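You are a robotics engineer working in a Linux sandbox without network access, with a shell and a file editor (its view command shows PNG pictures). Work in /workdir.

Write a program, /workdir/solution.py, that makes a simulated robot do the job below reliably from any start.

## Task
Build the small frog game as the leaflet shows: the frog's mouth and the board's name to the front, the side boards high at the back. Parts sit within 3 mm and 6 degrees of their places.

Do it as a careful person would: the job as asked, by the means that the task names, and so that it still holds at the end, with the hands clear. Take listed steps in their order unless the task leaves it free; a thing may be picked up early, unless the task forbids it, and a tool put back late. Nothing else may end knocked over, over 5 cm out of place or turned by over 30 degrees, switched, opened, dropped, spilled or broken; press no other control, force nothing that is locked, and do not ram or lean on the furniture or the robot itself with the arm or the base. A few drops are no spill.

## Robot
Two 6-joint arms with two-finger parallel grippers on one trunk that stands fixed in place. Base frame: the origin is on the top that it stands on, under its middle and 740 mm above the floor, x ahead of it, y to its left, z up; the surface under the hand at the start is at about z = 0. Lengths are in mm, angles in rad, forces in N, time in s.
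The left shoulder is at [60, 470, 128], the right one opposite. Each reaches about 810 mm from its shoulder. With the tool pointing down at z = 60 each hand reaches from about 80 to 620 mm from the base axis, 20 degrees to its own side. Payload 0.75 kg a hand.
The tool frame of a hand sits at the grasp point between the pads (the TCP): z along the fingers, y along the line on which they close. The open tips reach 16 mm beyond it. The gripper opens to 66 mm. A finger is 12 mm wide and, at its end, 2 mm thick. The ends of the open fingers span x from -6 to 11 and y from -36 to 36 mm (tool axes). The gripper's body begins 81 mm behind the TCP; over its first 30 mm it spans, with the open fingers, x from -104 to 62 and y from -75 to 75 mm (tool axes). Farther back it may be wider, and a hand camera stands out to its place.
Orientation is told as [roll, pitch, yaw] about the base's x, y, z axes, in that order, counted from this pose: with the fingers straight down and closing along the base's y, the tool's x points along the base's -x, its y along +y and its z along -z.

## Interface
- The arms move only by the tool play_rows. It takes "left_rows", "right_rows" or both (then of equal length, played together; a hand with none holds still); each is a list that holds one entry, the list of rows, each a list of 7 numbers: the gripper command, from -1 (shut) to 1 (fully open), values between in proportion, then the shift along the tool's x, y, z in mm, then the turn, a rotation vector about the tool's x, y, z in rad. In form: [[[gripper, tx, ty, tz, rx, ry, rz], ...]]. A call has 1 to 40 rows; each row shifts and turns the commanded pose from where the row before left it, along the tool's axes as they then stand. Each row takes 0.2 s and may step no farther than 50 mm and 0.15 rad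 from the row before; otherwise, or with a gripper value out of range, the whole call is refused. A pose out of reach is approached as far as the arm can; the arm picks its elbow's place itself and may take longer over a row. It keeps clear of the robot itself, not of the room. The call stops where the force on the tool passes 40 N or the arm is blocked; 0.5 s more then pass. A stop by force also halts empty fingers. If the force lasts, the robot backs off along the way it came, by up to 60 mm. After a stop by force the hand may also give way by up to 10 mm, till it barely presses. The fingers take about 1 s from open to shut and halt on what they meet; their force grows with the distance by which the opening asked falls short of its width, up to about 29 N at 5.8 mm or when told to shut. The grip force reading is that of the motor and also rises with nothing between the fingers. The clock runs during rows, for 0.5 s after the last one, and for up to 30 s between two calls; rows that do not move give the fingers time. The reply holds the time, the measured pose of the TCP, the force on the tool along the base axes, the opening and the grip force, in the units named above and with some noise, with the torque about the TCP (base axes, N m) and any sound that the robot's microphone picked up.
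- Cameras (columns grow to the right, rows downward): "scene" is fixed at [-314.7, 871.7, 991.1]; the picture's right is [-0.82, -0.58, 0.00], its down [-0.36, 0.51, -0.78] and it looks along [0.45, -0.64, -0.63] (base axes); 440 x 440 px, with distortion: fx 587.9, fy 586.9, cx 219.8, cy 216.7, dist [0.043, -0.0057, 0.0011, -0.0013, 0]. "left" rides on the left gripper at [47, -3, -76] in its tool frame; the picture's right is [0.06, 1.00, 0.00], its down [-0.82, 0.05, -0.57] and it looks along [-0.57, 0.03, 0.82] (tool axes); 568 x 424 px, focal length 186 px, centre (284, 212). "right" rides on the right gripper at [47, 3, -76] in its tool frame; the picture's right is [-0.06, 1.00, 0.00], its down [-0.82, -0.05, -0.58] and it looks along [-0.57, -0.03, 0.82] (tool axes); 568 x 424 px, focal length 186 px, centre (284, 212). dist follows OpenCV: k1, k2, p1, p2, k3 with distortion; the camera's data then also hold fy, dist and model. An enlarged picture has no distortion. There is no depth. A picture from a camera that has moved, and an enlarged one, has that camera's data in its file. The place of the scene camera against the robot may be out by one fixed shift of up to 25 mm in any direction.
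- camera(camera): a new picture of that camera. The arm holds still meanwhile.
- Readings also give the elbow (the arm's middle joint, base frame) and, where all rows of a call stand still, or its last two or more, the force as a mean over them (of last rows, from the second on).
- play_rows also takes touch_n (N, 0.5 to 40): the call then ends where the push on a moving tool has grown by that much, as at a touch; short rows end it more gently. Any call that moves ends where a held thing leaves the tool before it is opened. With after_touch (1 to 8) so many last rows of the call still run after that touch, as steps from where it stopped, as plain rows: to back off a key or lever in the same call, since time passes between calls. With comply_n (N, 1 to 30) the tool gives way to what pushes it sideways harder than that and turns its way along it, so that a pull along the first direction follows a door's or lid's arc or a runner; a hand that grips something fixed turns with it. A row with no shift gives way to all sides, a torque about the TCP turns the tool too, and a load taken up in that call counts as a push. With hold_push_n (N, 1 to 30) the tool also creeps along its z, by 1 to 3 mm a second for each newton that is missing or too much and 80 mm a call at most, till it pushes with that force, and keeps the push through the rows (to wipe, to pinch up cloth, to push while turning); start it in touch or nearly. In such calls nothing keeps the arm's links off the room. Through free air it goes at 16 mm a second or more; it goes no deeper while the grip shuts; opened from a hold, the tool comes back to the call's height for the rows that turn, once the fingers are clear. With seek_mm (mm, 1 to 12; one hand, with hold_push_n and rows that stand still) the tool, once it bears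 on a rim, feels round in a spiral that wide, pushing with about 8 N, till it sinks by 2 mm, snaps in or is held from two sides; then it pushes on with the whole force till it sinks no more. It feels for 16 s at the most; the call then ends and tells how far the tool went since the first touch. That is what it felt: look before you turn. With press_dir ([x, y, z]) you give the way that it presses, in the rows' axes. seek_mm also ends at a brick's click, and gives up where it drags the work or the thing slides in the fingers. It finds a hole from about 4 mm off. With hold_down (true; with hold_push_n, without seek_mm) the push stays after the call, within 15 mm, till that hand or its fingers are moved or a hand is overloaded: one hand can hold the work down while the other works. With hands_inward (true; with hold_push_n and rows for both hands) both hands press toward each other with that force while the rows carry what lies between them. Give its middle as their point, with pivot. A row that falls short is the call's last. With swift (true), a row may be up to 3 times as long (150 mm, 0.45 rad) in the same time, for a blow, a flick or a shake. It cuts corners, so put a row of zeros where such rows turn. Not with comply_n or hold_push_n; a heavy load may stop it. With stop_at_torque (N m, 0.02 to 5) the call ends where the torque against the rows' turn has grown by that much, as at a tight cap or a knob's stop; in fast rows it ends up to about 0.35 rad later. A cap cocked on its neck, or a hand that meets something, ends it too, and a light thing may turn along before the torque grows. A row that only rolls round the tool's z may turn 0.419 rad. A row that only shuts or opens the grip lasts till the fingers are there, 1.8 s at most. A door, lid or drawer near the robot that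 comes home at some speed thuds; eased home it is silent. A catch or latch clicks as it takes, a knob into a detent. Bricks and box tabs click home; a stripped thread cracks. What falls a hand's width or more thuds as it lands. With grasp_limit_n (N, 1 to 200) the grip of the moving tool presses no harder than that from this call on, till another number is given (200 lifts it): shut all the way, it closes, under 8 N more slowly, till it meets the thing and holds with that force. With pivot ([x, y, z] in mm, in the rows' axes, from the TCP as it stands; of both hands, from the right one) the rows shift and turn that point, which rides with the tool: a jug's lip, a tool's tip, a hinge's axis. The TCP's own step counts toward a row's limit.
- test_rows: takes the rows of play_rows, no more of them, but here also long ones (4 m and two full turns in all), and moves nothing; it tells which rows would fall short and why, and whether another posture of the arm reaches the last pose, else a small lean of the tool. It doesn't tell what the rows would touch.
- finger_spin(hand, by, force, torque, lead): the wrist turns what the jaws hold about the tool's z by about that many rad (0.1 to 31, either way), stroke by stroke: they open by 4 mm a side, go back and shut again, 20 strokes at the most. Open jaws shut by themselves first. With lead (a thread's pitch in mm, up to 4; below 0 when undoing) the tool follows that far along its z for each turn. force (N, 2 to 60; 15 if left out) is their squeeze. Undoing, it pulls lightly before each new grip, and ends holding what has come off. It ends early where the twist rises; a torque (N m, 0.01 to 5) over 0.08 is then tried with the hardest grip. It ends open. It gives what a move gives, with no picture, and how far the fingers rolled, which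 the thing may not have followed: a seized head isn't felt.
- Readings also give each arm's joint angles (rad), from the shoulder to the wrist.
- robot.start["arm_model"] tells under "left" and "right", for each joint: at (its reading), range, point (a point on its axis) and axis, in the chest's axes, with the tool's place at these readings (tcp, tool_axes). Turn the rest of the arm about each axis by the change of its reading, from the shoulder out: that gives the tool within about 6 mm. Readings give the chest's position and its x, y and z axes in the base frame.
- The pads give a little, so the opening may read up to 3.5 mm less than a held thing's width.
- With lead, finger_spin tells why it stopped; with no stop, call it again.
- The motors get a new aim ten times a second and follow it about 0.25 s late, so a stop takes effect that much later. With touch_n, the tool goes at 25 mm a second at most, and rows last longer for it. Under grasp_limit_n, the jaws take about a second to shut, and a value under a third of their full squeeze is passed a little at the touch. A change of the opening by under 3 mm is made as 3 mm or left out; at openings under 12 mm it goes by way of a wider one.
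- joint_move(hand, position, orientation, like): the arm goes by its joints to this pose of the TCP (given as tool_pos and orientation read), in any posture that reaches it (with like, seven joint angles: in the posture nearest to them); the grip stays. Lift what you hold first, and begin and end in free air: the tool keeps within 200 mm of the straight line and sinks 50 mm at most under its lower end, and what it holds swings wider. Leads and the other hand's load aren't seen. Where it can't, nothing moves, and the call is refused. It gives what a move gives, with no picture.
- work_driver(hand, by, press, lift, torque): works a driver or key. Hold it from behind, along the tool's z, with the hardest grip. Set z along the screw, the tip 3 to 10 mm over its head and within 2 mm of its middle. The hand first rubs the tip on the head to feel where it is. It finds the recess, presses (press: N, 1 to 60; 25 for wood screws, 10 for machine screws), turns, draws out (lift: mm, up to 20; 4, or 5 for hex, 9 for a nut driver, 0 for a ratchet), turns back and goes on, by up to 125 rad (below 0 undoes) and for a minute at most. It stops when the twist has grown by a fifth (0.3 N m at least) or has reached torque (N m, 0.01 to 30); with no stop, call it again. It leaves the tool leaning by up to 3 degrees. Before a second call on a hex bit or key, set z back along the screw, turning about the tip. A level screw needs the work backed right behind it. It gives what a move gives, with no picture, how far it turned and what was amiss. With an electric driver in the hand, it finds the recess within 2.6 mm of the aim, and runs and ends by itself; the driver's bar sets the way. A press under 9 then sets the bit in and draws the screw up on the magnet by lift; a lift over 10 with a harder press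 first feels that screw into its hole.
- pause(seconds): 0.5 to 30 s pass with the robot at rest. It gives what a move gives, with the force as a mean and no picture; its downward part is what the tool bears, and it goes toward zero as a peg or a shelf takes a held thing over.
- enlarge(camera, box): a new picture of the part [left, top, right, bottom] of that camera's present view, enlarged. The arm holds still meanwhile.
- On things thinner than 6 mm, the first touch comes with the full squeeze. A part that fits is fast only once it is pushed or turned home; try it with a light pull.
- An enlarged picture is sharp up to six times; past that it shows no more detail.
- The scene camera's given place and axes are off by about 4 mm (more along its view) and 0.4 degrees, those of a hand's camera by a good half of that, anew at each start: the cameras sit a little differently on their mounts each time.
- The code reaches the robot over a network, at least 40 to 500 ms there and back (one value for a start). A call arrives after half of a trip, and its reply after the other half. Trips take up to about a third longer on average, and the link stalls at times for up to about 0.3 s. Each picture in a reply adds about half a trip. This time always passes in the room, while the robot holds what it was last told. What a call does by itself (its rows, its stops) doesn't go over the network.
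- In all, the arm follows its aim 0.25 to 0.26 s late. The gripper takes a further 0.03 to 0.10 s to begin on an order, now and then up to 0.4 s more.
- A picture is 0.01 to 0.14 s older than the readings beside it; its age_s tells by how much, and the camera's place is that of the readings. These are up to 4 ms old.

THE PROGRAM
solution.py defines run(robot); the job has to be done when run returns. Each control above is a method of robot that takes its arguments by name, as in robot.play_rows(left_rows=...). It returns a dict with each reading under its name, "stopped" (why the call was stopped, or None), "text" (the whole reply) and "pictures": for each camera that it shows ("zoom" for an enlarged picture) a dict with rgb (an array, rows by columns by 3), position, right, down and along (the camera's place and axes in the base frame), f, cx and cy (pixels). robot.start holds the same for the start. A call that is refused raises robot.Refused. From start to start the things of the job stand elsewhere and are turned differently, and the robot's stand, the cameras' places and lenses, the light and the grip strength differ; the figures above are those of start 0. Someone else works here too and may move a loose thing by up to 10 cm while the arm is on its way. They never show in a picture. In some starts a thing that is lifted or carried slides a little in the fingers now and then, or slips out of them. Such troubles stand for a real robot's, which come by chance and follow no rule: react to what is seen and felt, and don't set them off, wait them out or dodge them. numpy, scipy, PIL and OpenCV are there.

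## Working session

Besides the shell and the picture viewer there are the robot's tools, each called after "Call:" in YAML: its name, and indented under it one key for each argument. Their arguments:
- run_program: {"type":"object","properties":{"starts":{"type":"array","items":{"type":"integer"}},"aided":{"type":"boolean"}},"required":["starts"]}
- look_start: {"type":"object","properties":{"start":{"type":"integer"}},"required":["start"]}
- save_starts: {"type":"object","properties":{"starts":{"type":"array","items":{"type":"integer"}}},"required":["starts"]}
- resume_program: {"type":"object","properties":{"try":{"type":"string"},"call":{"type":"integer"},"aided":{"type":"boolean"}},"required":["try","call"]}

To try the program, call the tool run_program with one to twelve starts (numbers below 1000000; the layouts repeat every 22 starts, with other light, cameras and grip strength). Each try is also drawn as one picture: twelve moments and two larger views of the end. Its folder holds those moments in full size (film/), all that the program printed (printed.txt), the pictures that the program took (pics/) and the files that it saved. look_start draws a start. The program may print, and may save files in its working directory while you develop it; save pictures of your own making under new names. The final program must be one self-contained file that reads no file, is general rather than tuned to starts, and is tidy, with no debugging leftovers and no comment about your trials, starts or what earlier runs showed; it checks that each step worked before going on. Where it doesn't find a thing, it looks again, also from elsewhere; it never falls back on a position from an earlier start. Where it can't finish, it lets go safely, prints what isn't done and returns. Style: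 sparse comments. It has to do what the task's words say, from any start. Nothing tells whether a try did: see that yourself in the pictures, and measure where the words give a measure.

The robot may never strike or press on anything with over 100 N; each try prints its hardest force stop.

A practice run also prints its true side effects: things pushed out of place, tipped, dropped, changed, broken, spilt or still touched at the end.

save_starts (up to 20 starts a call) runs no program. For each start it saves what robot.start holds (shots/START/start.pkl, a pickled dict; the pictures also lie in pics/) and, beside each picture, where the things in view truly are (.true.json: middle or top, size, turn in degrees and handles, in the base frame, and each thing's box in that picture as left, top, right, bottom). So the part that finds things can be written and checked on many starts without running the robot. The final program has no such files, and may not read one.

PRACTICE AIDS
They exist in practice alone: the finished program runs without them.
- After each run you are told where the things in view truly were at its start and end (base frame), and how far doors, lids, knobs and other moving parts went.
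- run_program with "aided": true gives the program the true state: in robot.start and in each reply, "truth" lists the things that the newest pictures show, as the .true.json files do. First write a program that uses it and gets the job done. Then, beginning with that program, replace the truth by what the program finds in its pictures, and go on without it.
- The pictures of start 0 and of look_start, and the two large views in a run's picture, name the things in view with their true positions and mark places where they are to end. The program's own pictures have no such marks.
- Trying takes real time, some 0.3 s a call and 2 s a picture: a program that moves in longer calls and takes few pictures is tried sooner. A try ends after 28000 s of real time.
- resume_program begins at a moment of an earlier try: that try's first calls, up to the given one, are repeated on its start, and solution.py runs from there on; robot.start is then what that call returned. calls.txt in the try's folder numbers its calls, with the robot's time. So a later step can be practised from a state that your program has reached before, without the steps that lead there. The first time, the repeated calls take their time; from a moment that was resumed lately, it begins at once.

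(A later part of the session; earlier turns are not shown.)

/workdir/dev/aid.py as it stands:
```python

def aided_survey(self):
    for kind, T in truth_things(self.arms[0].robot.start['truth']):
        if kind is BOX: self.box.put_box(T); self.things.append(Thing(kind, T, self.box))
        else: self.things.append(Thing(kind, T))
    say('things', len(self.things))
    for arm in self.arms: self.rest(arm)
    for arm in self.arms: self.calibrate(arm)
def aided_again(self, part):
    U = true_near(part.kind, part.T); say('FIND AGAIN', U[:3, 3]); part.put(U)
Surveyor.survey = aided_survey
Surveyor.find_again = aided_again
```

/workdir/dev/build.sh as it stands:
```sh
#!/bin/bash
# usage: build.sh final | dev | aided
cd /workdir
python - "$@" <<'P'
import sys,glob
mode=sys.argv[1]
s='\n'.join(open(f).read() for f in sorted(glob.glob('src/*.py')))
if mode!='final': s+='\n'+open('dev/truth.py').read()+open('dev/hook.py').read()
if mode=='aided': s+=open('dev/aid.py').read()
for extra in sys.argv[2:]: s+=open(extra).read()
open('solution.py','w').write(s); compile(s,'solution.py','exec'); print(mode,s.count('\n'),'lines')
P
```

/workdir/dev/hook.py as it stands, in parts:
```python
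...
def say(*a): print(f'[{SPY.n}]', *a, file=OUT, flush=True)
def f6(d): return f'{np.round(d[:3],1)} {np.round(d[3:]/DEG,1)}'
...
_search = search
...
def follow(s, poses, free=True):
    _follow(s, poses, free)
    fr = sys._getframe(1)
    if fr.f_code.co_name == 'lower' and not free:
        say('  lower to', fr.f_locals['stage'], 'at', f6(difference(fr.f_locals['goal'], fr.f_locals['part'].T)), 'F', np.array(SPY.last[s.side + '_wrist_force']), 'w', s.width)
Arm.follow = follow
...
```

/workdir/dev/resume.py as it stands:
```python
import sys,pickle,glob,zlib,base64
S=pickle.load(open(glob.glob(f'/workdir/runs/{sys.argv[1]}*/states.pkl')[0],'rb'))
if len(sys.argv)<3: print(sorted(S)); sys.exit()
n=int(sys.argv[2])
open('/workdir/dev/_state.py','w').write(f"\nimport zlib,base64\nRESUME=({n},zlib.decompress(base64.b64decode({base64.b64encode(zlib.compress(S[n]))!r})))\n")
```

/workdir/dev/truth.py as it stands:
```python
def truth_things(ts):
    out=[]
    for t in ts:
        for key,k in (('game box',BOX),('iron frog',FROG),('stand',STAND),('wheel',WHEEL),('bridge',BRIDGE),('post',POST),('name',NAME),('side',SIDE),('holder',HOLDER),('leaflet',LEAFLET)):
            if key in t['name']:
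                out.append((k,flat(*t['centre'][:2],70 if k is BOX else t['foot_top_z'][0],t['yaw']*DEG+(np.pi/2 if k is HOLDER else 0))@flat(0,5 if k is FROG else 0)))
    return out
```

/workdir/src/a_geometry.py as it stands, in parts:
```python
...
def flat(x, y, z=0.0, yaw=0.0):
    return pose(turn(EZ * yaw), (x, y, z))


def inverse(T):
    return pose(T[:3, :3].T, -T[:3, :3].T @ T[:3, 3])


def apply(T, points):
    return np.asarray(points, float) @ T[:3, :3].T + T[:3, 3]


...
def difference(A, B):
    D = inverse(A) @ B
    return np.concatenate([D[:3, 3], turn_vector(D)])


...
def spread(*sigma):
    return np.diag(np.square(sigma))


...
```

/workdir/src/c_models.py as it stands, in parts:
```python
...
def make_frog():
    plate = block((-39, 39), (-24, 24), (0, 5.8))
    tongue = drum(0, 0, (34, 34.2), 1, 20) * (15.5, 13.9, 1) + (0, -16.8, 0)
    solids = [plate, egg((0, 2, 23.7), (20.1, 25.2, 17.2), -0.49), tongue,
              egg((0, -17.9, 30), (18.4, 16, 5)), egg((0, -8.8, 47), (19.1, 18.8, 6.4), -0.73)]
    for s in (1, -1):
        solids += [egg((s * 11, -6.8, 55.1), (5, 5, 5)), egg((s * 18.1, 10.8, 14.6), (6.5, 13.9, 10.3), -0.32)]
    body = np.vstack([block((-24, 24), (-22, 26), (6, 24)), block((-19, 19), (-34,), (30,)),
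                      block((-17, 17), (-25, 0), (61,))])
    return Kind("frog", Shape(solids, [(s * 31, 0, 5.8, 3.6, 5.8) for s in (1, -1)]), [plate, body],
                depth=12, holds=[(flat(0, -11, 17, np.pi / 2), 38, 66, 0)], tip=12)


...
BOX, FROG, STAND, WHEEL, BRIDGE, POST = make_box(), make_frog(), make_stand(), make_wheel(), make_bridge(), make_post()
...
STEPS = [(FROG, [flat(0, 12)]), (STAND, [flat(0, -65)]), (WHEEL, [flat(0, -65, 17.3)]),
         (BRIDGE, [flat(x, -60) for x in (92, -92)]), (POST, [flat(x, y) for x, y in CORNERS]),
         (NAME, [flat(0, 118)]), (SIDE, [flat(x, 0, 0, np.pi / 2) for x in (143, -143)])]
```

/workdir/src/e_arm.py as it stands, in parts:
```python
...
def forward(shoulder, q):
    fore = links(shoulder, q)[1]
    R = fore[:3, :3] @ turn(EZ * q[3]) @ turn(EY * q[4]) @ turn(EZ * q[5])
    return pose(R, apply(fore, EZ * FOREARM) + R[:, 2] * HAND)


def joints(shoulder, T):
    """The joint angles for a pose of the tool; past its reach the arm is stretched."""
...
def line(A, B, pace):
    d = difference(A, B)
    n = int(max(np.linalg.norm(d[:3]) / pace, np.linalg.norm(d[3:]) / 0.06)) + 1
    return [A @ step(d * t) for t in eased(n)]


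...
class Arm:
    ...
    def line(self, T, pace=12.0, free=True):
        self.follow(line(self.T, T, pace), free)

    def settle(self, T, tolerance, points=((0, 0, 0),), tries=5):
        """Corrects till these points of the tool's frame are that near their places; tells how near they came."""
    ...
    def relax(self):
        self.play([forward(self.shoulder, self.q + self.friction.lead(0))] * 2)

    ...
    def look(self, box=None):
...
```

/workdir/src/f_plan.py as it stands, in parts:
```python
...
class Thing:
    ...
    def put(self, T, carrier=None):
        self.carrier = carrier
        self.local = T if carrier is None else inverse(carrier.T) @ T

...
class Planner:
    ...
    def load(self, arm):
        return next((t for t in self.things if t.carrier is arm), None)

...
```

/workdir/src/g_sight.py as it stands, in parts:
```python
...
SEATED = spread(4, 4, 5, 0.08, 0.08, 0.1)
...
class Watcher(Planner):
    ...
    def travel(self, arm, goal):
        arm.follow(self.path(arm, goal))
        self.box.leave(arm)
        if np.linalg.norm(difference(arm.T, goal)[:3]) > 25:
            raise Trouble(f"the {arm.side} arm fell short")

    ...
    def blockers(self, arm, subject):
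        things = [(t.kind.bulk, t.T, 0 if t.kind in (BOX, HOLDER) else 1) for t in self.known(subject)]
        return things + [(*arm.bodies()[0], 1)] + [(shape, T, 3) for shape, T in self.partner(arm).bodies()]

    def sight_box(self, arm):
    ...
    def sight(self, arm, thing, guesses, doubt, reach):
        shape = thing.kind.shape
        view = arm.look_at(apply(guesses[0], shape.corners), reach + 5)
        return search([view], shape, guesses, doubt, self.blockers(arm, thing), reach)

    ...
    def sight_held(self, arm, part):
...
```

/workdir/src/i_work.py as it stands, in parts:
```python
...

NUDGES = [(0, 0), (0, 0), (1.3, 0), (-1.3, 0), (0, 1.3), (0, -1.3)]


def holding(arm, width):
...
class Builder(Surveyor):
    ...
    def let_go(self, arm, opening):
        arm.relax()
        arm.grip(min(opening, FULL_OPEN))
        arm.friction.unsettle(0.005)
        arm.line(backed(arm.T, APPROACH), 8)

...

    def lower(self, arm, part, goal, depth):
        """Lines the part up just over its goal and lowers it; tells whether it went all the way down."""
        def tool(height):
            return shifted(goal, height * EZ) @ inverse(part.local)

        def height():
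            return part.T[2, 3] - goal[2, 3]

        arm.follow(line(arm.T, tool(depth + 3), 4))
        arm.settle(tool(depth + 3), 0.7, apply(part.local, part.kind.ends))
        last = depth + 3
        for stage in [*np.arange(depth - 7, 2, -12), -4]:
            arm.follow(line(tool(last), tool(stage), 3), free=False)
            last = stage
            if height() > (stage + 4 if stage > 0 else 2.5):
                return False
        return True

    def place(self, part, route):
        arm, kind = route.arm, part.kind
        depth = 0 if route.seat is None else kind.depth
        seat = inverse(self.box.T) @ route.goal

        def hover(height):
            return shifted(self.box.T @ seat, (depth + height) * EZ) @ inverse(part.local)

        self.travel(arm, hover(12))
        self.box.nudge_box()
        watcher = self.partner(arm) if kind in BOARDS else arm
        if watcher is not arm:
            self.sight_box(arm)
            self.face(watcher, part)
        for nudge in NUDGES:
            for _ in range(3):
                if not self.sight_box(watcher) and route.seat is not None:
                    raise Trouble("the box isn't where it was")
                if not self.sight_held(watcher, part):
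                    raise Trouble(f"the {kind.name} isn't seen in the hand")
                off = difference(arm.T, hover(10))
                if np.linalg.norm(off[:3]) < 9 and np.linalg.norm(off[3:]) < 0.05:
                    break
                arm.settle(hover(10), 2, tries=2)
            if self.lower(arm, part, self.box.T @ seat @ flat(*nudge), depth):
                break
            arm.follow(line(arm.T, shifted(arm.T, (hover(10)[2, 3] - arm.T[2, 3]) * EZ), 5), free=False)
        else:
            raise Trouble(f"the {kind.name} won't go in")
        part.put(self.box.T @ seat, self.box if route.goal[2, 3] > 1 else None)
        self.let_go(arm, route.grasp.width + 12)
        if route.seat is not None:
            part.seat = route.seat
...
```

```bash
cd /workdir && grep -v "settle\|sight_\|travel" runs/011_start0/log.txt | cut -c1-330 | head -50; grep sight_held runs/011_start0/log.txt | cut -c1-150
```

```text
[0] things 15
[20] PLAN frog right from [ 307.2 -182.4    0. ] to [261.7  76.2  70. ] tilt 15 cost 5.9  t 51
[26]  grip right 0 -> 34.1
[34] TRIAL hop [0.5 0.2] [ 2.1  0.2 13. ] [ 0.  -0.5  0.1] -> [-0.6  0.1 11. ] [ 0.1  0.4 -0.1] F [0.5 5.4 0.9] 
[39] TRIAL hop [0.5 0.3] [ 0.5 -0.8 14. ] [-0.4 -0.2 -0.1] -> [-0.9  0.9 10.8] [0.3 0.7 0.1] F [1.  6.7 0.7] 
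[43] TRIAL hop [0.3 0.2] [-0.   0.1 15.6] [ 0.   0.  -0.1] -> [-1.8  0.4 10.7] [ 0.2  0.7 -0.1] F [1.9 7.5 0.3] 
[50] TRIAL hop [0.  0.3] [-0.7 -0.3 16.7] [-0.1  0.2  0.2] -> [-1.2  0.8  9.9] [ 0.4  0.5 -0. ] F [1.3 4.5 3.4] 
[55] TRIAL hop [-0.1 -0.3] [-0.2 -0.8 12.2] [-0.1 -0.   0.1] -> [-0.4 -0.6 10.1] [-0.   0.1 -0.1] F [ 1.   6.2 -1.3] 
[59] TRIAL hop [ 0.  -0.2] [-0.2  0.4 14.5] [ 0.2 -0.2  0. ] -> [-0.4  0.6 10. ] [ 0.2  0.2 -0.4] F [1.  7.4 0.2] 
[64] TRIAL hop [-0.2  0. ] [-0.3 -0.1 14.1] [-0.1  0.1 -0.3] -> [-0.8  1.8  9.9] [0.4 0.3 0.1] F [1.8 5.7 0.1] 
[68] TRIAL hop [0.8 0.6] [ 0.5  0.8 15.3] [ 0.   0.1 -0. ] -> [ 0.2  1.6 10. ] [0.  0.3 0.2] F [0.9 6.1 0.8] 
[73] TRIAL hop [-1.1 -0.1] [-0.3  0.1 11. ] [-0.1 -0.2  0.1] -> [-2.  -0.   9.8] [ 0.   0.2 -0.1] F [ 1.4  5.  -2.2] 
[78] TRIAL hop [0.1 0.1] [ 1.8  0.  13.3] [-0.2 -0.3 -0.5] -> [-1.   0.4 10.5] [0.2 0.3 0.1] F [ 2.4  7.9 -2.3] 
[85] TRIAL hop [-0.7 -0.2] [ 0.2 -1.1 17.6] [ 0.   0.1 -0.1] -> [-2.9 -0.1 10.6] [ 0.3  0.4 -0.2] F [-0.6  2.9  6.7] 
[90] TRIAL hop [0.4 0.4] [ 1.4  0.7 14.8] [-0.  -0.1 -0. ] -> [-0.9 -0.2 10.6] [ 0.4  0.3 -0.2] F [0.  4.1 6.3] 
[95] TRIAL hop [-1.   0.1] [-0.   0.6 14.3] [-0.  -0.  -0.2] -> [-2.1  1.1 10.4] [0.2 0.3 0.3] F [-0.1  3.5  6.6] 
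[100] TRIAL hop [-0.7 -0.4] [ 0.7 -0.2 15.3] [-0.  -0.3 -0.1] -> [-2.2  0.9 11. ] [ 0.2  0.4 -0.1] F [ 0.7  2.9 -2.1] 
[103] TRIAL hop [-0.6 -0.1] [-0.7 -0.2 15.3] [-0.  -0.1 -0.1] -> [-2.7  0.1 10.5] [0.  0.5 0.1] F [ 2.2  5.9 -1.9] 
[108] TRIAL hop [ 0.  -0.3] [ 0.5 -0.3 14.5] [-0.  -0.1 -0.1] -> [-0.9 -0.2 10.6] [ 0.1  0.3 -0.1] F [ 2.2  7.5 -0.6] 
[115] TRIAL spiral [0.7 1.1] [ 1.   0.9 16.1] [0.1 0.1 0.2] touch [ 0.3  1.2 10.7] [ 0.1  0.2 -0.2] -> [ 1.4 -0.6  6.9] [ 0.   0.2 -0.1] F [-1.2 -7.4 -5.2] IN
[123] TRIAL spiral [ 0.4 -1. ] [ 1.3 -0.1 16.3] [-0.  -0.1  0.1] touch [-0.1 -0.2 11. ] [0.1 0.2 0.1] -> [ 2.1 -1.5  6.1] [ 0.  -0.  -0.2] F [-0.7 -7.  -4.4] IN
[130] TRIAL spiral [ 0.9 -0.6] [ 0.8 -1.2 15.3] [0.  0.  0.2] touch [ 0.1 -1.3 10.8] [0.4 0.2 0.1] -> [ 1.6 -0.7  4.9] [ 0.  -0.1 -0.1] F [-1.1 -7.5 -4.3] IN
[137] TRIAL spiral [ 1.1 -1.3] [ 0.5 -1.2 16.4] [0.1 0.3 0.1] touch [ 1.7 -1.2  6.5] [-0.1 -0.3  0. ] -> [ 2.  -1.2  5.1] [ 0.1 -0.1 -0.1] F [-2.2 -6.7 -4.9] IN
[145] TRIAL spiral [ 1.1 -0. ] [ 1.4 -0.2 15. ] [ 0.  -0.3  0.1] touch [-0.2 -0.  10.7] [ 0.   0.3 -0.1] -> [ 1.6 -0.7  6.7] [-0.1 -0.1  0. ] F [-1.4 -8.8 -3.7] IN
[153] TRIAL spiral [-1.5 -0.4] [-0.6 -0.8 11. ] [-0.3 -0.5 -0.1] touch [-2.4  0.2 10.8] [0.1 0.3 0.2] -> [-1.9 -1.9 10.7] [0.4 0.2 0.6] F [-1.9 -6.8 -0.3] 
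[161] TRIAL spiral [0.1 0.3] [-0.3  0.1 14. ] [-0.1  0.  -0. ] touch [-0.1  0.4 11.3] [0.  0.  0.1] -> [-0.2 -0.8 11. ] [0.5 0.2 0.3] F [-0.8 -7.9  0.3] 
[169] TRIAL spiral [-1.2 -1.3] [-2.7 -1.5 17.6] [-0.   0.2  0. ] touch [-1.3 -1.7 10.7] [ 0.   0.2 -0.1] -> [-0.8 -2.7 10.8] [0.5 0.3 0.2] F [-2.1 -8.   1.7] 
[177] STOP stopped in row 2 (right hand): it sank and bears again, or is held from two sides; the commanded pose is now the measured one
[177] time: 272.3 | left_tool_pos: [293.4, 470.4, 276.3] | left_orientation: [-0.009, -0.03, 0.007] | left_wrist_force: [0.1, -0.5, 0.4] | left_mean force: [0.01, -0.02, 0.03] | left_torque: [0.01, 0.0, 0.03] | left_grip_width: 66.0 | left_finger_force: 0.0 | left_joint angles: [-0.009, -0.421, 0.0, 1.826, 0.009, 1.709, 
[177] TRIAL seek [ 0.2 -0.6] [ 1.1 -1.8 12.8] [-0.3 -0.5 -0.1] touch [-1.4 -0.4 10.7] [0.  0.  0.1] -> [ 2.7 -1.   0.5] [1.3 0.9 0.1] F [-0.3  3.5  5.4] IN
[185] STOP stopped in row 2 (right hand): it sank and bears again, or is held from two sides; the commanded pose is now the measured one
[185] time: 283.9 | left_tool_pos: [293.4, 470.4, 276.3] | left_orientation: [-0.009, -0.03, 0.007] | left_wrist_force: [-0.4, -0.1, 0.3] | left_mean force: [0.1, 0.07, 0.07] | left_torque: [-0.01, 0.04, 0.02] | left_grip_width: 66.0 | left_finger_force: 0.1 | left_joint angles: [-0.009, -0.421, 0.0, 1.826, 0.009, 1.709,
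[185] TRIAL seek [0.3 0.9] [-1.9  1.3 14.2] [0.2 0.5 0.3] touch [-2.1  1.6 11. ] [ 0.2  0.5 -0.1] -> [ 1.6 -0.5  0.2] [0.4 0.7 0.4] F [ 0.   0.1 -0.9] IN
[193] STOP stopped in row 2 (right hand): it sank and bears again, or is held from two sides; the commanded pose is now the measured one
[193] time: 300.3 | left_tool_pos: [293.4, 470.4, 276.3] | left_orientation: [-0.009, -0.03, 0.007] | left_wrist_force: [-0.3, 0.1, -0.3] | left_mean force: [-0.04, -0.03, 0.02] | left_torque: [-0.03, -0.02, -0.03] | left_grip_width: 66.0 | left_finger_force: 0.1 | left_joint angles: [-0.009, -0.421, 0.0, 1.826, 0.009, 1
[193] TRIAL seek [-2.   0.3] [-1.8  0.4 13.2] [-0.2 -0.4 -0.1] touch [-2.2  1.8 13.2] [0.4 0.2 0. ] -> [ 1.8 -0.5 -0.1] [ 1.2 -0.5 -1. ] F [0.4 0.4 2.3] IN
[200] time: 323.5 | left_tool_pos: [293.4, 470.4, 276.3] | left_orientation: [-0.009, -0.03, 0.007] | left_wrist_force: [-0.7, -0.6, -0.8] | left_mean force: [0.03, 0.03, -0.01] | left_torque: [0.02, 0.0, -0.01] | left_grip_width: 66.0 | left_finger_force: 0.0 | left_joint angles: [-0.009, -0.421, 0.0, 1.826, 0.009, 1.70
[200] TRIAL seek [ 1.5 -0.4] [ 1.2 -0.7 16.5] [ 0.  -0.  -0.1] touch [ 1.9 -0.6  8.5] [-0.2 -0.  -0. ] -> [ 2.8 -0.9  0.6] [1.  1.2 1.8] F [ 4.  20.2  2. ] IN
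[201] Traceback (most recent call last):
  File "solution.py", line 1341, in run
    try: main(W)
         ~~~~^^^
  File "solution.py", line 1335, in main
    def main(W): W.build()
                 ~~~~~~~^^
  File "solution.py", line 1237, in build
    self.advance(kind, free)
    ~~~~~~~~~~~~^^^^^^^^^^^^
  File "solution.py", line 1229, in advance
    self.place(part, route)
[30]   #10 sight_held frog share 0.83 n 236 moved [ 1.1 -0.9  1. ] [0.8 0.1 0.1] | vs truth [-0.8  1.2 -0.2] [ 0.4 -0.3  1.2]
[46]   #12 sight_held frog share 0.79 n 234 moved [ 0.1 -0.1 -0.1] [-0.4 -0.1 -0. ] | vs truth [-1.4  0.5  0.5] [-0.2  0.6  0.6]
[81]   #14 sight_held frog share 0.80 n 240 moved [0.2 2.5 0.9] [-0.8 -0.2 -0.4] | vs truth [-1.3  0.4 -0.1] [-0.5  0.1  1.3]
[111]   #16 sight_held frog share 0.82 n 242 moved [0.  0.2 0.3] [ 0.2 -0.2  0.1] | vs truth [-1.1  1.4  0.3] [ 0.1 -0.   1.2]
[118]   #18 sight_held frog share 0.82 n 240 moved [ 0.2 -0.3  0.2] [-0.7 -0.4  0.2] | vs truth [-1.2  1.3  0.4] [-0.8 -0.1  1.3]
[126]   #20 sight_held frog share 0.83 n 240 moved [-0.1 -0.   0.4] [-0.  -0.1  0.1] | vs truth [-0.8  1.7  0.9] [-0.1 -0.4  1.1]
[133]   #22 sight_held frog share 0.83 n 240 moved [0.1 0.2 0.6] [ 0.1 -0.  -0. ] | vs truth [-0.9  1.1  0.3] [-0.1 -0.5  1.3]
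[140]   #24 sight_held frog share 0.81 n 240 moved [-0.1  0.1 -0. ] [0.  0.1 0. ] | vs truth [-1.2  1.8  0.2] [-0.1 -0.1  0.3]
[148]   #26 sight_held frog share 0.82 n 240 moved [ 0.  -0.   0.1] [-0.1 -0.  -0. ] | vs truth [-1.6  1.7  0.4] [-0.2  0.1  1.3]
[156]   #28 sight_held frog share 0.85 n 240 moved [-0.   0.   0.1] [ 0.1  0.  -0. ] | vs truth [-1.2  1.5  0.4] [ 0.2 -0.2  1.1]
[164]   #30 sight_held frog share 0.85 n 241 moved [ 0.  0. -0.] [-0.  -0.1  0. ] | vs truth [-1.8  1.3  0.1] [ 0.4 -0.1  0.6]
[172]   #32 sight_held frog share 0.82 n 241 moved [-0.   0.   0.4] [0.1 0.1 0. ] | vs truth [-1.3  2.   0.2] [ 0.5 -0.4  0.5]
[180]   #34 sight_held frog share 0.81 n 239 moved [ 0.  -0.4  0.2] [-0.9 -0.   0. ] | vs truth [-2.1  2.   2. ] [1.  2.2 0.5]
[188]   #36 sight_held frog share 0.79 n 239 moved [ 0.1 -0.1  0. ] [-0.1 -0.2 -0.1] | vs truth [-1.5  1.3  0.6] [0.4 0.5 0.9]
[196]   #38 sight_held frog share 0.83 n 236 moved [-0.2 -0.1  0. ] [-0.2  0.3  0.1] | vs truth [-1.6  1.6  0.6] [ 1.1 -0.2  0.7]
```

```bash
cd /workdir && python dev/resume.py 011; cat > dev/x_hyst.py <<'E'

def main(W):
    arm = W.arms[1]; part = W.load(arm); kind = part.kind; seat = STEPS[0][1][0]
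    tool = lambda h, x=0, y=0: W.box.T @ seat @ flat(x, y, h) @ inverse(part.local)
    W.travel(arm, tool(24)); W.sight_box(arm); W.sight_held(arm, part)
    base = next(t for t in W.things if t.kind is BOX)
    def probe(tag, held=False):
        q0 = arm.q
        v = arm.look(); fit = _search([v], BOX.shape, [W.box.T], spread(5, 5, 5, .03, .03, .03), W.blockers(arm, base), 6, grain=1.5)
        cam = inverse(fit.T) @ v.T; est = inverse(W.box.T) @ v.T
        P = cam @ inverse(v.T) @ part.T; Q = inverse(W.box.T) @ part.T
        say('PROBE', tag, 'read', f6(difference(seat, Q)), 'seen-read', f6(difference(Q, P)), 'q', np.round(arm.q * 1e3))
        if held:
            f = W.sight(arm, part, [part.T], SEATED, 4); say('    direct', f6(difference(fit.T @ seat, f.T)))
    for tag, p in (('down', (16,)), ('up', (26,)), ('down', (16,)), ('up', (40,)), ('down', (26,)), ('+x', (26, 8)), ('-x', (26, -8)), ('+x', (26, 0)), ('+y', (26, 0, 8)), ('-y', (26, 0, -8)), ('+y', (26, 0, 0)), ('down', (15, 1.7, -.9))):
        arm.line(tool(*p), 3); probe(tag)
    arm.follow(line(tool(15, 1.7, -.9), tool(7, 1.7, -.9), 2), free=False); probe('touch', True)
    t = np.arange(1, 33) / 32
    arm.follow([tool(8 - 3 * u, 1.7 + 3.5 * u * np.cos(8 * np.pi * u), -.9 + 3.5 * u * np.sin(8 * np.pi * u)) for u in t] + [tool(5, 1.7, -.9)], free=False); probe('spiral', True)
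    arm.line(tool(-4, 1.7, -.9), 3, free=False); probe('pushed', True)
    arm.relax(); probe('relaxed', True)
    part.put(part.T, W.box); W.let_go(arm, 50); W.sight_box(arm); f = W.sight(arm, part, [part.T], SEATED, 4); say('    released', f6(difference(W.box.T @ seat, f.T)))
E
python dev/resume.py 011 27; dev/build.sh aided dev/_state.py dev/x_hyst.py
```

```text
[20, 27]
aided 1382 lines
```

Call:
resume_program:
  try: "011_start0"
  call: 27
  aided: true

```text
start 0: the program ran to its end; ended at 113 s after 44 calls; force stops 0; side effects: none; picture: runs/012_start0/film.png
truly, at the start (base frame, mm): frog game box middle [247.0, 73.0, 44.0], turned -83.0 degrees; grooved corner post middle [391.0, -274.0, 35.0], turned 93.0 degrees; grooved corner post middle [294.0, -349.0, 35.0], turned -101.0 degrees; grooved corner post middle [347.0, -326.0, 35.0], turned 46.0 degrees; grooved corner post middle [49.0, -306.0, 35.0], turned -89.0 degrees; green name board middle [311.0, 398.0, 60.0], turned 20.0 degrees; red side board middle [328.0, 353.0, 40.0], turned 20.0 degrees; red side board middle [344.0, 308.0, 40.0], turned 20.0 degrees; green iron frog middle [303.0, -185.0, 30.0], turned -58.0 degrees; black mill stand middle [467.0, -374.0, 22.0], turned 150.0 degrees; brass paddle wheel middle [477.0, -235.0, 15.0], turned -145.0 degrees; black iron bridge middle [170.0, -218.0, 19.0], turned 119.0 degrees; black iron bridge middle [165.0, -360.0, 19.0], turned 20.0 degrees; frog game leaflet middle [591.0, 104.0, 133.0], turned -85.0 degrees; wooden board holder middle [328.0, 353.0, 10.0], turned -70.0 degrees
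truly, at the end (base frame, mm): frog game box middle [247.0, 73.0, 44.0], turned -83.0 degrees; grooved corner post middle [391.0, -274.0, 35.0], turned 93.0 degrees; grooved corner post middle [294.0, -349.0, 35.0], turned -101.0 degrees; grooved corner post middle [347.0, -326.0, 35.0], turned 46.0 degrees; grooved corner post middle [49.0, -306.0, 35.0], turned -89.0 degrees; green name board middle [311.0, 398.0, 60.0], turned 20.0 degrees; red side board middle [328.0, 353.0, 40.0], turned 20.0 degrees; red side board middle [344.0, 308.0, 40.0], turned 20.0 degrees; green iron frog middle [255.0, 75.0, 100.0], turned -83.0 degrees; black mill stand middle [467.0, -374.0, 22.0], turned 150.0 degrees; brass paddle wheel middle [477.0, -235.0, 15.0], turned -145.0 degrees; black iron bridge middle [170.0, -218.0, 19.0], turned 119.0 degrees; black iron bridge middle [165.0, -360.0, 19.0], turned 20.0 degrees; wooden board holder middle [328.0, 353.0, 10.0], turned -70.0 degrees; frog game leaflet middle [591.0, 104.0, 133.0], turned -85.0 degrees
calls 71 pics 24 real 53 cpu 4
```

```bash
cd /workdir && cat runs/012_start0/log.txt | cut -c1-230 | head -40
```

```text
[28]  travel right [245.8  74.1 121.8] off [-4.3 -3.4  5.9] [-0.3 -0.4 -0.9]
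[29]   #0 sight_box box share 1.00 n 252 moved [1.  1.2 0.7] [ 0.1 -0.1 -0.1] | vs truth [-0.3  4.1  0.7] [ 0.1 -0.1  0.7]
[30]   #1 sight_held frog share 0.80 n 236 moved [ 1.1 -1.1  0.6] [0.7 0.1 0.1] | vs truth [-0.5  1.6  0.2] [ 0.3 -0.4  0.4]
[32] PROBE down read [-2.6  3.7 12.5] [-0.1  0.2 -0.4] seen-read [-0.3 -0.   0.2] [-0.  0.  0.] q [ 1296.   831.   686.  -205.  1567. -1943.]
[34] PROBE up read [-2.6  1.4 29.5] [ 0.3  0.1 -0.5] seen-read [-0.3 -0.  -0. ] [-0. -0. -0.] q [ 1302.   834.   626.  -211.  1624. -1948.]
[36] PROBE down read [-3.5  1.1 14.1] [ 0.1 -0.   0.1] seen-read [-0.2  0.1  0.2] [-0. -0. -0.] q [ 1302.   830.   683.  -209.  1573. -1946.]
[38] PROBE up read [-1.5  1.5 44.2] [0.  0.1 0.3] seen-read [-0.3 -0.1  0.2] [ 0.1 -0.  -0. ] q [ 1299.   839.   565.  -206.  1675. -1977.]
[40] PROBE down read [-3.4  1.7 25.8] [0.1 0.2 0. ] seen-read [-0.3  0.   0.2] [-0.  0. -0.] q [ 1300.   833.   639.  -207.  1610. -1956.]
[42] PROBE +x read [ 6.2 -0.4 18.2] [-0.2 -0.5  0.1] seen-read [-0.4  0.1  0.3] [-0.  -0.1 -0. ] q [ 1297.   783.   756.  -206.  1556. -1947.]
[44] PROBE -x read [-9.9  1.7 28. ] [-0.1 -0.5 -0.3] seen-read [-0.1  0.1  0.1] [-0. -0.  0.] q [ 1305.   924.   458.  -210.  1712. -1969.]
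[46] PROBE +x read [-2.5 -0.1 21.9] [-0.3 -0.5 -0.1] seen-read [-0.3  0.1  0.1] [-0. -0.  0.] q [ 1302.   842.   634.  -206.  1619. -1953.]
[48] PROBE +y read [-2.3  8.3 27.9] [ 0.1  0.3 -0.1] seen-read [-0.3 -0.2  0.2] [ 0.1 -0.  -0. ] q [ 1288.   844.   611.  -205.  1622. -1968.]
[50] PROBE -y read [-2.3 -6.3 24.1] [ 0.   0.1 -0.2] seen-read [-0.2 -0.   0.1] [ 0. -0.  0.] q [ 1313.   808.   690.  -207.  1589. -1934.]
[52] PROBE +y read [-0.   0.2 29.1] [ 0.  -0.  -0.2] seen-read [-0.3  0.2 -0. ] [ 0. -0. -0.] q [ 1301.   817.   658.  -208.  1612. -1952.]
[54] PROBE down read [-2.1  1.1 14. ] [0.2 0.3 0.1] seen-read [-0.3  0.   0.2] [-0. -0. -0.] q [ 1300.   813.   715.  -207.  1552. -1943.]
[56] PROBE touch read [-1.8  1.1 10.7] [ 0.2  0.2 -0.2] seen-read [-0.   0.   0.2] [-0.1  0.  -0. ] q [ 1301.   814.   725.  -209.  1544. -1935.]
[57]   #2 probe frog share 0.86 n 235 moved [ 0.  -0.1  0. ] [-0.5  0.  -0. ] | vs truth [-1.8  1.  -0.3] [-0.3  0.2  1.3]
[57]     direct [-1.9  1.1 10.9] [-0.3  0.2 -0.2]
[59] PROBE spiral read [ 0.1 -0.8  5.1] [-0.1 -0.4  0.4] seen-read [-0.1 -0.   0.2] [-0. -0.  0.] q [ 1302.   809.   753.  -208.  1531. -1941.]
[60]   #3 probe frog share 0.56 n 236 moved [0.1 1.2 0.3] [-3.   0.4  1.2] | vs truth [-1.  -1.5  2.4] [-3.  0.  2.]
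[60]     direct [0.  0.4 5.6] [-3.1 -0.   1.5]
[62] PROBE pushed read [-0.7 -1.3  1.3] [0.1 0.4 0.1] seen-read [0.  0.2 0.1] [-0. -0.  0.] q [ 1303.   797.   788.  -206.  1497. -1927.]
[63]   #4 probe frog share 0.76 n 226 moved [0.1 1.2 0.6] [-4.4 -0.   0.4] | vs truth [-1.6 -1.   1.9] [-4.3  0.3  1. ]
[63]     direct [-0.6  0.   2. ] [-4.4  0.3  0.5]
[65] PROBE relaxed read [-0.5 -1.1  2.4] [0.1 0.4 0. ] seen-read [-0.2  0.1  0.2] [-0.  0.  0.] q [ 1302.   796.   786.  -207.  1501. -1927.]
[66]   #5 probe frog share 0.62 n 237 moved [0.1 1.3 0.6] [-3.7  0.2  0.7] | vs truth [-1.4 -0.7  2.1] [-3.6  0.5  1.3]
[66]     direct [-0.6  0.3  3.3] [-3.6  0.5  0.8]
[68]  grip right 50 -> 50.4
[70]   #6 sight_box box share 0.98 n 366 moved [ 0.5 -0.  -0.1] [-0.  0.  0.] | vs truth [-1.2  2.3 -0.1] [-0.   0.   0.5]
[71]   #7 main frog share 0.87 n 320 moved [ 0.4  1.  -3.3] [ 0.5 -0.4  0.4] | vs truth [-0.9  1.1 -0.8] [ 0.6 -0.   1. ]
[71]     released [-0.1 -0.1 -0.8] [ 0.6 -0.   0.5]
[71] left [ 10.   3.  -0.   2.  10.  15. 342. 835. -40.   3.  -1.  -1. 301. 411. 242.   1.  -2.   1.  -0.   0.   0.   0.   0.   0.   0.] [[ -9.2 -13.1  39.3   4.9 -33.9 -16.9]
 [  4.5  11.1   5.7   2.    2.    4.5]]
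[71] right [  19.   -1.   -4.  -24.  -34.   -9. -805. 1372. -329.   -3.    1.    1. -322. -431.  630.   -1.   -1.    2.    0. -199. -160.    7.    0.   -1.    0.] [[ -3.7 -21.8   3.3  -1.1 -16.5   2.6]
 [  5.7  12.1   4.3   2.    1.5   5.3]]
```

```bash
cd /workdir && grep sight_box runs/011_start0/log.txt | tail -15 | cut -c1-150; cat > dev/x_fric.py <<'E'

def main(W):
    arm = W.arms[1]; part = W.load(arm); seat = STEPS[0][1][0]
    W.travel(arm, W.box.T @ seat @ flat(20, 0, 70) @ inverse(part.local))
    q0 = joints(arm.shoulder, arm.command); D = []
    def go(tag, offs):
        arm.play([forward(arm.shoulder, q0 + np.array(o) * 1e-3) for o in offs]); D.append((tag, np.array(offs, float), (arm.q - q0) * 1e3))
    A = np.array([.6, 1, .7, .4, .4, .6])
    for v in list(range(0, 28, 3)) + list(range(27, -28, -3)) + list(range(-27, 28, 3)) + list(range(27, -1, -3)): go('loop', [A * v])
    for _ in range(6): go('still', [A * 0])
    play = np.array([5, 11, 5, 2, 2, 4.])
    for s in (1, -1, 1, -1):
        for n in (1, 4, 10):
            go(f'ramp{n}', [A * s * 27 * (k + 1) / n for k in range(n)]); go(f'back{n}', [A * s * 27 * (1 - (k + 1) / n) for k in range(n)])
    for s in (1, -1, 1, -1):
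        for hold in (1, 2):
            go('out', [A * s * 27]); go(f'dither{hold}', [-s * play * a * (-1) ** k for k, a in enumerate(np.linspace(1.7, .5, 9)) for _ in range(hold)] + [A * 0])
    pickle.dump(D, open('fric.pkl', 'wb'))
E
dev/build.sh aided dev/_state.py dev/x_fric.py
```

```text
[29]   #9 sight_box box share 0.99 n 255 moved [1.2 1.2 0.7] [ 0.1 -0.  -0.1] | vs truth [-0.1  4.2  0.7] [ 0.1 -0.   0.7]
[45]   #11 sight_box box share 0.99 n 279 moved [-0.  -0.  -0.1] [ 0. -0. -0.] | vs truth [-1.7  2.1 -0.1] [ 0.  -0.   0.5]
[80]   #13 sight_box box share 0.99 n 288 moved [-0.2 -0.1 -0. ] [-0. -0.  0.] | vs truth [-1.8  2.  -0. ] [-0.  -0.   0.5]
[110]   #15 sight_box box share 1.00 n 273 moved [ 0.2  0.1 -0.1] [-0.  0. -0.] | vs truth [-1.4  2.4 -0.1] [-0.   0.   0.5]
[117]   #17 sight_box box share 1.00 n 269 moved [ 0.  0. -0.] [-0.  0. -0.] | vs truth [-1.7  2.5 -0. ] [-0.   0.   0.5]
[125]   #19 sight_box box share 0.99 n 262 moved [0.2 0.1 0.1] [-0.  0.  0.] | vs truth [-1.5  2.6  0.1] [-0.   0.   0.5]
[132]   #21 sight_box box share 0.99 n 258 moved [-0.1 -0.1  0.1] [-0.  0. -0.] | vs truth [-1.9  2.7  0.1] [-0.   0.   0.6]
[139]   #23 sight_box box share 0.99 n 269 moved [ 0.1 -0.1 -0.1] [-0.  0. -0.] | vs truth [-1.6  2.5 -0.1] [-0.   0.   0.5]
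[147]   #25 sight_box box share 0.99 n 275 moved [ 0.   0.1 -0.1] [ 0. -0. -0.] | vs truth [-1.8  2.8 -0.1] [ 0.  -0.   0.6]
[155]   #27 sight_box box share 1.00 n 268 moved [-0.3 -0.  -0. ] [-0. -0. -0.] | vs truth [-2.1  2.6 -0. ] [-0.  -0.   0.6]
[163]   #29 sight_box box share 0.99 n 272 moved [-0.  -0.1 -0.1] [0. 0. 0.] | vs truth [-1.8  2.5 -0.1] [0.  0.  0.6]
[171]   #31 sight_box box share 1.00 n 248 moved [-0.2  0.1  0.3] [ 0. -0. -0.] | vs truth [-1.9  2.7  0.3] [ 0.  -0.   0.5]
[179]   #33 sight_box box share 0.99 n 286 moved [-0.2  0.1  0. ] [ 0. -0. -0.] | vs truth [-1.9  2.6  0. ] [ 0.  -0.   0.5]
[187]   #35 sight_box box share 0.97 n 295 moved [-0.2  0.   0. ] [-0. -0. -0.] | vs truth [-0.9  2.3  0. ] [-0.  -0.   0.5]
[195]   #37 sight_box box share 0.99 n 293 moved [-0.3 -0.  -0.1] [-0. -0.  0.] | vs truth [-0.9  2.3 -0.1] [-0.  -0.   0.6]
aided 1378 lines
```

Call:
resume_program:
  try: "011_start0"
  call: 27

```text
start 0: the program ran to its end; ended at 197 s after 105 calls; force stops 0; side effects: fg frog is still touched; picture: runs/013_start0/film.png
truly, at the start (base frame, mm): frog game box middle [247.0, 73.0, 44.0], turned -83.0 degrees; grooved corner post middle [391.0, -274.0, 35.0], turned 93.0 degrees; grooved corner post middle [294.0, -349.0, 35.0], turned -101.0 degrees; grooved corner post middle [347.0, -326.0, 35.0], turned 46.0 degrees; grooved corner post middle [49.0, -306.0, 35.0], turned -89.0 degrees; green name board middle [311.0, 398.0, 60.0], turned 20.0 degrees; red side board middle [328.0, 353.0, 40.0], turned 20.0 degrees; red side board middle [344.0, 308.0, 40.0], turned 20.0 degrees; green iron frog middle [303.0, -185.0, 30.0], turned -58.0 degrees; black mill stand middle [467.0, -374.0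, 22.0], turned 150.0 degrees; brass paddle wheel middle [477.0, -235.0, 15.0], turned -145.0 degrees; black iron bridge middle [170.0, -218.0, 19.0], turned 119.0 degrees; black iron bridge middle [165.0, -360.0, 19.0], turned 20.0 degrees; frog game leaflet middle [591.0, 104.0, 133.0], turned -85.0 degrees; wooden board holder middle [328.0, 353.0, 10.0], turned -70.0 degrees
truly, at the end (base frame, mm): frog game box middle [247.0, 73.0, 44.0], turned -83.0 degrees; grooved corner post middle [294.0, -349.0, 35.0], turned -101.0 degrees; grooved corner post middle [347.0, -326.0, 35.0], turned 46.0 degrees; grooved corner post middle [49.0, -306.0, 35.0], turned -89.0 degrees; green name board middle [311.0, 398.0, 60.0], turned 20.0 degrees; red side board middle [328.0, 353.0, 40.0], turned 20.0 degrees; red side board middle [344.0, 308.0, 40.0], turned 20.0 degrees; green iron frog middle [255.0, 63.0, 154.0], turned -83.0 degrees; black mill stand middle [467.0, -374.0, 22.0], turned 150.0 degrees; brass paddle wheel middle [477.0, -235.0, 15.0], turned -145.0 degrees; black iron bridge middle [170.0, -218.0, 19.0], turned 119.0 degrees; black iron bridge middle [165.0, -360.0, 19.0], turned 20.0 degrees; wooden board holder middle [328.0, 353.0, 10.0], turned -70.0 degrees; frog game leaflet middle [591.0, 104.0, 133.0], turned -85.0 degrees
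calls 132 pics 0 real 124 cpu 1
```

```bash
cd /workdir && python - <<'E'
import pickle,numpy as np
np.set_printoptions(precision=1,suppress=True,linewidth=200)
D=pickle.load(open('runs/013_start0/fric.pkl','rb'))
for tag,offs,q in D: print(f'{tag:8s} cmd {offs[-1][1]:5.0f}  lag',offs[-1]-q)
E
```

```text
loop     cmd     0  lag [  2.1 -25.5  14.3  -7.1 -25.5  12.7]
loop     cmd     3  lag [  3.4 -27.5  19.9  -5.2 -29.7  11.7]
loop     cmd     6  lag [  3.5 -25.2  21.6  -3.9 -27.8  11.7]
loop     cmd     9  lag [  2.5 -21.7  12.8  -2.7 -17.    8.6]
loop     cmd    12  lag [  3.  -26.1  17.3  -2.6 -31.6  11.3]
loop     cmd    15  lag [  2.2 -25.3  17.7  -0.6 -29.    9.7]
loop     cmd    18  lag [  2.3 -24.3  21.7   0.7 -28.5   7.9]
loop     cmd    21  lag [  3.5 -25.   21.3  -2.5 -31.6   8.9]
loop     cmd    24  lag [  2.9 -22.3  12.7  -2.2 -18.2   6. ]
loop     cmd    27  lag [  4.1 -20.9  11.4  -5.3 -25.8   6.5]
loop     cmd    27  lag [  2.8 -25.7  16.9  -5.6 -31.    6.4]
loop     cmd    24  lag [  1.2 -32.8  28.7  -7.4 -40.    6.8]
loop     cmd    21  lag [ -0.9 -34.8  20.8  -7.3 -23.7   5.4]
loop     cmd    18  lag [ -2.2 -37.7  19.5  -9.4 -30.5   8.3]
loop     cmd    15  lag [ -4.2 -42.2  19.7  -8.8 -26.7   5.3]
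loop     cmd    12  lag [ -6.1 -46.2  19.6  -4.7 -23.1   5.6]
loop     cmd     9  lag [ -7.4 -46.   12.6  -6.6 -25.9   4. ]
loop     cmd     6  lag [ -8.1 -50.2  12.6  -6.3 -28.6   7.4]
loop     cmd     3  lag [ -9.2 -54.3  17.3  -2.2 -31.8   7.5]
loop     cmd     0  lag [ -7.5 -55.3  14.9  -3.6 -24.1   5.4]
loop     cmd    -3  lag [ -6.5 -47.5   8.9  -6.  -16.2   4.5]
loop     cmd    -6  lag [ -6.9 -49.2   7.5  -7.1 -24.3   5.6]
loop     cmd    -9  lag [ -8.9 -53.2  10.5  -2.9 -29.5   4.6]
loop     cmd   -12  lag [ -7.6 -53.1  10.4  -4.5 -24.2   6.8]
loop     cmd   -15  lag [ -8.5 -53.    7.1  -5.5 -22.6   6.3]
loop     cmd   -18  lag [ -7.4 -56.4   8.9  -6.6 -27.2   5.1]
loop     cmd   -21  lag [ -8.8 -45.5   3.9  -6.2 -14.9   4. ]
loop     cmd   -24  lag [ -9.4 -48.2   2.2  -6.6 -23.7   3.7]
loop     cmd   -27  lag [ -8.2 -52.9   7.4  -8.6 -25.9   5. ]
loop     cmd   -27  lag [ -7.4 -48.5   3.6  -5.8 -17.8   4.1]
loop     cmd   -24  lag [ -5.7 -45.7   2.9  -3.8 -10.8   7.1]
loop     cmd   -21  lag [ -3.5 -38.9  -1.6  -2.5 -17.    6.8]
loop     cmd   -18  lag [ -1.5 -37.6   4.6  -4.5 -20.6   9.1]
loop     cmd   -15  lag [ -0.1 -32.6   6.8  -3.2 -24.3   9.1]
loop     cmd   -12  lag [  1.6 -29.6  11.1  -3.  -27.8  11.2]
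loop     cmd    -9  lag [  2.9 -28.3  16.6  -1.7 -23.7  10. ]
loop     cmd    -6  lag [  3.5 -24.3  12.8   0.4 -19.8   9.5]
loop     cmd    -3  lag [  4.5 -28.   18.1  -5.6 -31.6   9.6]
loop     cmd     0  lag [  4.2 -25.5  15.   -2.6 -19.    8.2]
loop     cmd     3  lag [  3.9 -20.5   5.3  -2.3 -11.6   8.8]
loop     cmd     6  lag [  4.1 -16.9   4.1  -6.7 -20.4   8.3]
loop     cmd     9  lag [  3.9 -16.1   8.8  -5.3 -17.7   8.2]
loop     cmd    12  lag [  3.9 -18.9  10.3  -4.5 -22.2   9.1]
loop     cmd    15  lag [  2.4 -15.5   3.2  -2.8 -14.5   3.8]
loop     cmd    18  lag [  3.2 -12.7   2.6  -7.4 -14.7   5.9]
loop     cmd    21  lag [  3.1 -15.9   1.6  -4.5 -22.    6.3]
loop     cmd    24  lag [  3.  -16.3   2.4  -2.6 -13.3   4.3]
loop     cmd    27  lag [  2.9 -13.7  -1.   -2.6  -8.5   6.9]
loop     cmd    27  lag [  2.5 -13.2  -2.8  -2.7  -7.3   6.2]
loop     cmd    24  lag [  1.  -17.7  -1.6  -4.9 -18.2   5.3]
loop     cmd    21  lag [ -1.  -27.5  15.4  -5.9 -31.5   5.8]
loop     cmd    18  lag [ -2.8 -29.6  12.6  -7.6 -20.7   5.7]
loop     cmd    15  lag [ -4.8 -31.7  17.6  -7.4 -25.    5.3]
loop     cmd    12  lag [ -6.3 -35.8  18.2  -8.6 -27.7   4.1]
loop     cmd     9  lag [ -8.3 -39.5  16.9  -8.3 -32.5   3.2]
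loop     cmd     6  lag [ -8.9 -38.9   9.2  -3.9 -23.9   6.1]
loop     cmd     3  lag [ -8.4 -45.1  15.6  -6.  -25.3   5.7]
loop     cmd     0  lag [ -6.7 -49.8  22.3  -7.5 -27.4   3.8]
still    cmd     0  lag [ -6.7 -50.6  21.7  -7.5 -23.3   5.4]
still    cmd     0  lag [ -6.4 -50.2  21.3  -7.5 -23.3   5.6]
still    cmd     0  lag [ -6.4 -49.7  20.6  -7.5 -23.2   5.6]
still    cmd     0  lag [ -6.2 -49.3  20.2  -7.5 -23.1   5.8]
still    cmd     0  lag [ -6.1 -48.7  19.5  -7.5 -23.    5.9]
still    cmd     0  lag [ -6.1 -48.7  19.5  -7.5 -23.    5.9]
ramp1    cmd    27  lag [  2.3 -19.7  20.5  -1.3 -17.9  14.3]
back1    cmd     0  lag [ -8.3 -50.7  19.3  -6.5 -31.    6.4]
ramp4    cmd    27  lag [  4.7 -21.8  11.5  -4.3 -16.3   9.6]
back4    cmd     0  lag [ -8.4 -49.6   9.2  -8.7 -27.6   4.5]
ramp10   cmd    27  lag [  5.  -21.6  12.8  -2.7 -18.3  15.2]
back10   cmd     0  lag [ -6.  -49.1  12.8  -8.2 -22.3   6.5]
ramp1    cmd   -27  lag [ -5.5 -59.9  13.   -6.5 -29.4   3.6]
back1    cmd    -0  lag [  2.9 -31.   27.6   1.4 -25.   11.6]
ramp4    cmd   -27  lag [ -9.2 -55.5   7.4  -2.3 -22.8   4.7]
back4    cmd    -0  lag [  2.8 -27.7  17.8  -1.7 -21.7  11.8]
ramp10   cmd   -27  lag [ -6.3 -56.9  23.   -3.9 -35.    8.7]
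back10   cmd    -0  lag [  2.1 -27.1  14.8  -1.2 -20.7   8.8]
ramp1    cmd    27  lag [  1.8 -24.3  29.7  -4.2 -28.8  11.9]
back1    cmd     0  lag [ -7.5 -50.3  16.7  -7.5 -32.    3.8]
ramp4    cmd    27  lag [  4.  -20.3  10.3  -5.8 -12.6  10.9]
back4    cmd     0  lag [ -5.4 -53.1  15.9  -7.7 -30.7   3.2]
ramp10   cmd    27  lag [  4.5 -23.2  19.6  -3.6 -21.6  10.8]
back10   cmd     0  lag [ -8.4 -52.1  15.   -3.5 -22.7   2.2]
ramp1    cmd   -27  lag [ -4.3 -63.2  22.1  -5.  -33.1  10. ]
back1    cmd    -0  lag [  6.5 -34.7  41.4  -3.5 -32.9  20.8]
ramp4    cmd   -27  lag [ -5.4 -53.6  16.7  -9.7 -21.6   7.7]
back4    cmd    -0  lag [  3.5 -24.9  10.2  -4.2 -16.3   8.5]
ramp10   cmd   -27  lag [ -8.3 -54.6  14.   -3.7 -26.6   5.3]
back10   cmd    -0  lag [  3.7 -24.8  13.5  -7.  -23.3   8.3]
out      cmd    27  lag [  1.  -16.7  13.7   1.4 -16.2   9.4]
dither1  cmd     0  lag [ -3.7 -47.1  16.2  -4.9 -19.6   7.9]
out      cmd    27  lag [  3.5 -23.9  24.5  -3.3 -20.5  15.5]
dither2  cmd     0  lag [ -2.2 -35.4  17.6  -6.2 -29.3   8.2]
out      cmd   -27  lag [ -5.5 -55.    4.5  -5.9 -27.2   4.7]
dither1  cmd     0  lag [ -0.2 -30.6   8.4  -3.6 -18.2   8.2]
out      cmd   -27  lag [ -2.6 -56.8  13.1 -10.2 -28.8   7.8]
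dither2  cmd     0  lag [ -3.3 -42.3  11.9  -6.7 -25.8  10.4]
out      cmd    27  lag [  1.6 -11.3   7.7  -4.7 -14.4   5.8]
dither1  cmd     0  lag [ -5.5 -42.5  21.4  -5.3 -33.5   6.3]
out      cmd    27  lag [  2.9 -17.4  15.1  -1.5 -17.3  12.4]
dither2  cmd     0  lag [ -3.4 -41.2  20.4  -5.5 -25.4  10.3]
out      cmd   -27  lag [ -6.9 -60.2  13.1 -11.3 -25.7   3.9]
dither1  cmd     0  lag [ -1.4 -35.   14.3  -3.  -23.8   8.5]
out      cmd   -27  lag [ -7.9 -61.8  27.5  -2.5 -33.    4.3]
dither2  cmd     0  lag [ -3.7 -43.4  22.3  -4.9 -34.1   8.1]
```

```bash
cd /workdir
python - <<'E'
p='src/i_work.py'; s=open(p).read()
i=s.index("    def lower("); j=s.index("    def place(")
s=s[:i]+'''    def lower(self, arm, part, goal, depth):
        """Lowers the part onto its goal, circling lightly where it catches; tells whether it went all the way."""
        centre, lever = np.zeros(2), 4 * max(part.kind.ends[1, 0], 60)

        def tool(height, x=0.0, y=0.0, yaw=0.0):
            return goal @ flat(centre[0] + x, centre[1] + y, height, yaw) @ inverse(part.local)

        arm.follow(line(arm.T, tool(depth + 3), 4))
        arm.settle(tool(depth + 3), 1, apply(part.local, part.kind.ends), tries=2)
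        last, radii = depth + 3, [3, 4, 5, 4, 5, 6]
        for stage in [*np.arange(depth - 7, 1, -12), -4]:
            arm.follow(line(tool(last), tool(stage), 3), free=False)
            while (off := difference(goal, part.T))[2] > max(stage, 0) + (2.5 if last > depth else 4):
                if not radii:
                    return False
                centre -= 0.6 * np.clip(off[:2], -3, 3)
                angles = np.arange(1, 25) * np.pi / 4
                arm.follow([tool(max(stage, off[2] - 8), r * np.cos(a), r * np.sin(a), r * np.sin(0.6 * a) / lever)
                            for a, r in zip(angles, radii.pop(0) * np.sin(angles / 6))], free=False)
            last = stage
        return True

'''+s[j:]
s=s.replace("for nudge in NUDGES:","for _ in range(3):").replace("self.box.T @ seat @ flat(*nudge), depth","self.box.T @ seat, depth")
s=s.replace("NUDGES = [(0, 0), (0, 0), (1.3, 0), (-1.3, 0), (0, 1.3), (0, -1.3)]\n\n","")
open(p,'w').write(s)
p='src/c_models.py'; s=open(p).read()
s=s.replace("depth=12","depth=11.5")
open(p,'w').write(s)
p='dev/hook.py'; s=open(p).read()
s=s.replace("say('  lower to', fr.f_locals['stage']","say('  circle' if len(poses) == 24 else '  lower', fr.f_locals['stage']")
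open(p,'w').write(s)
E
dev/build.sh aided
```

```text
aided 1359 lines
```

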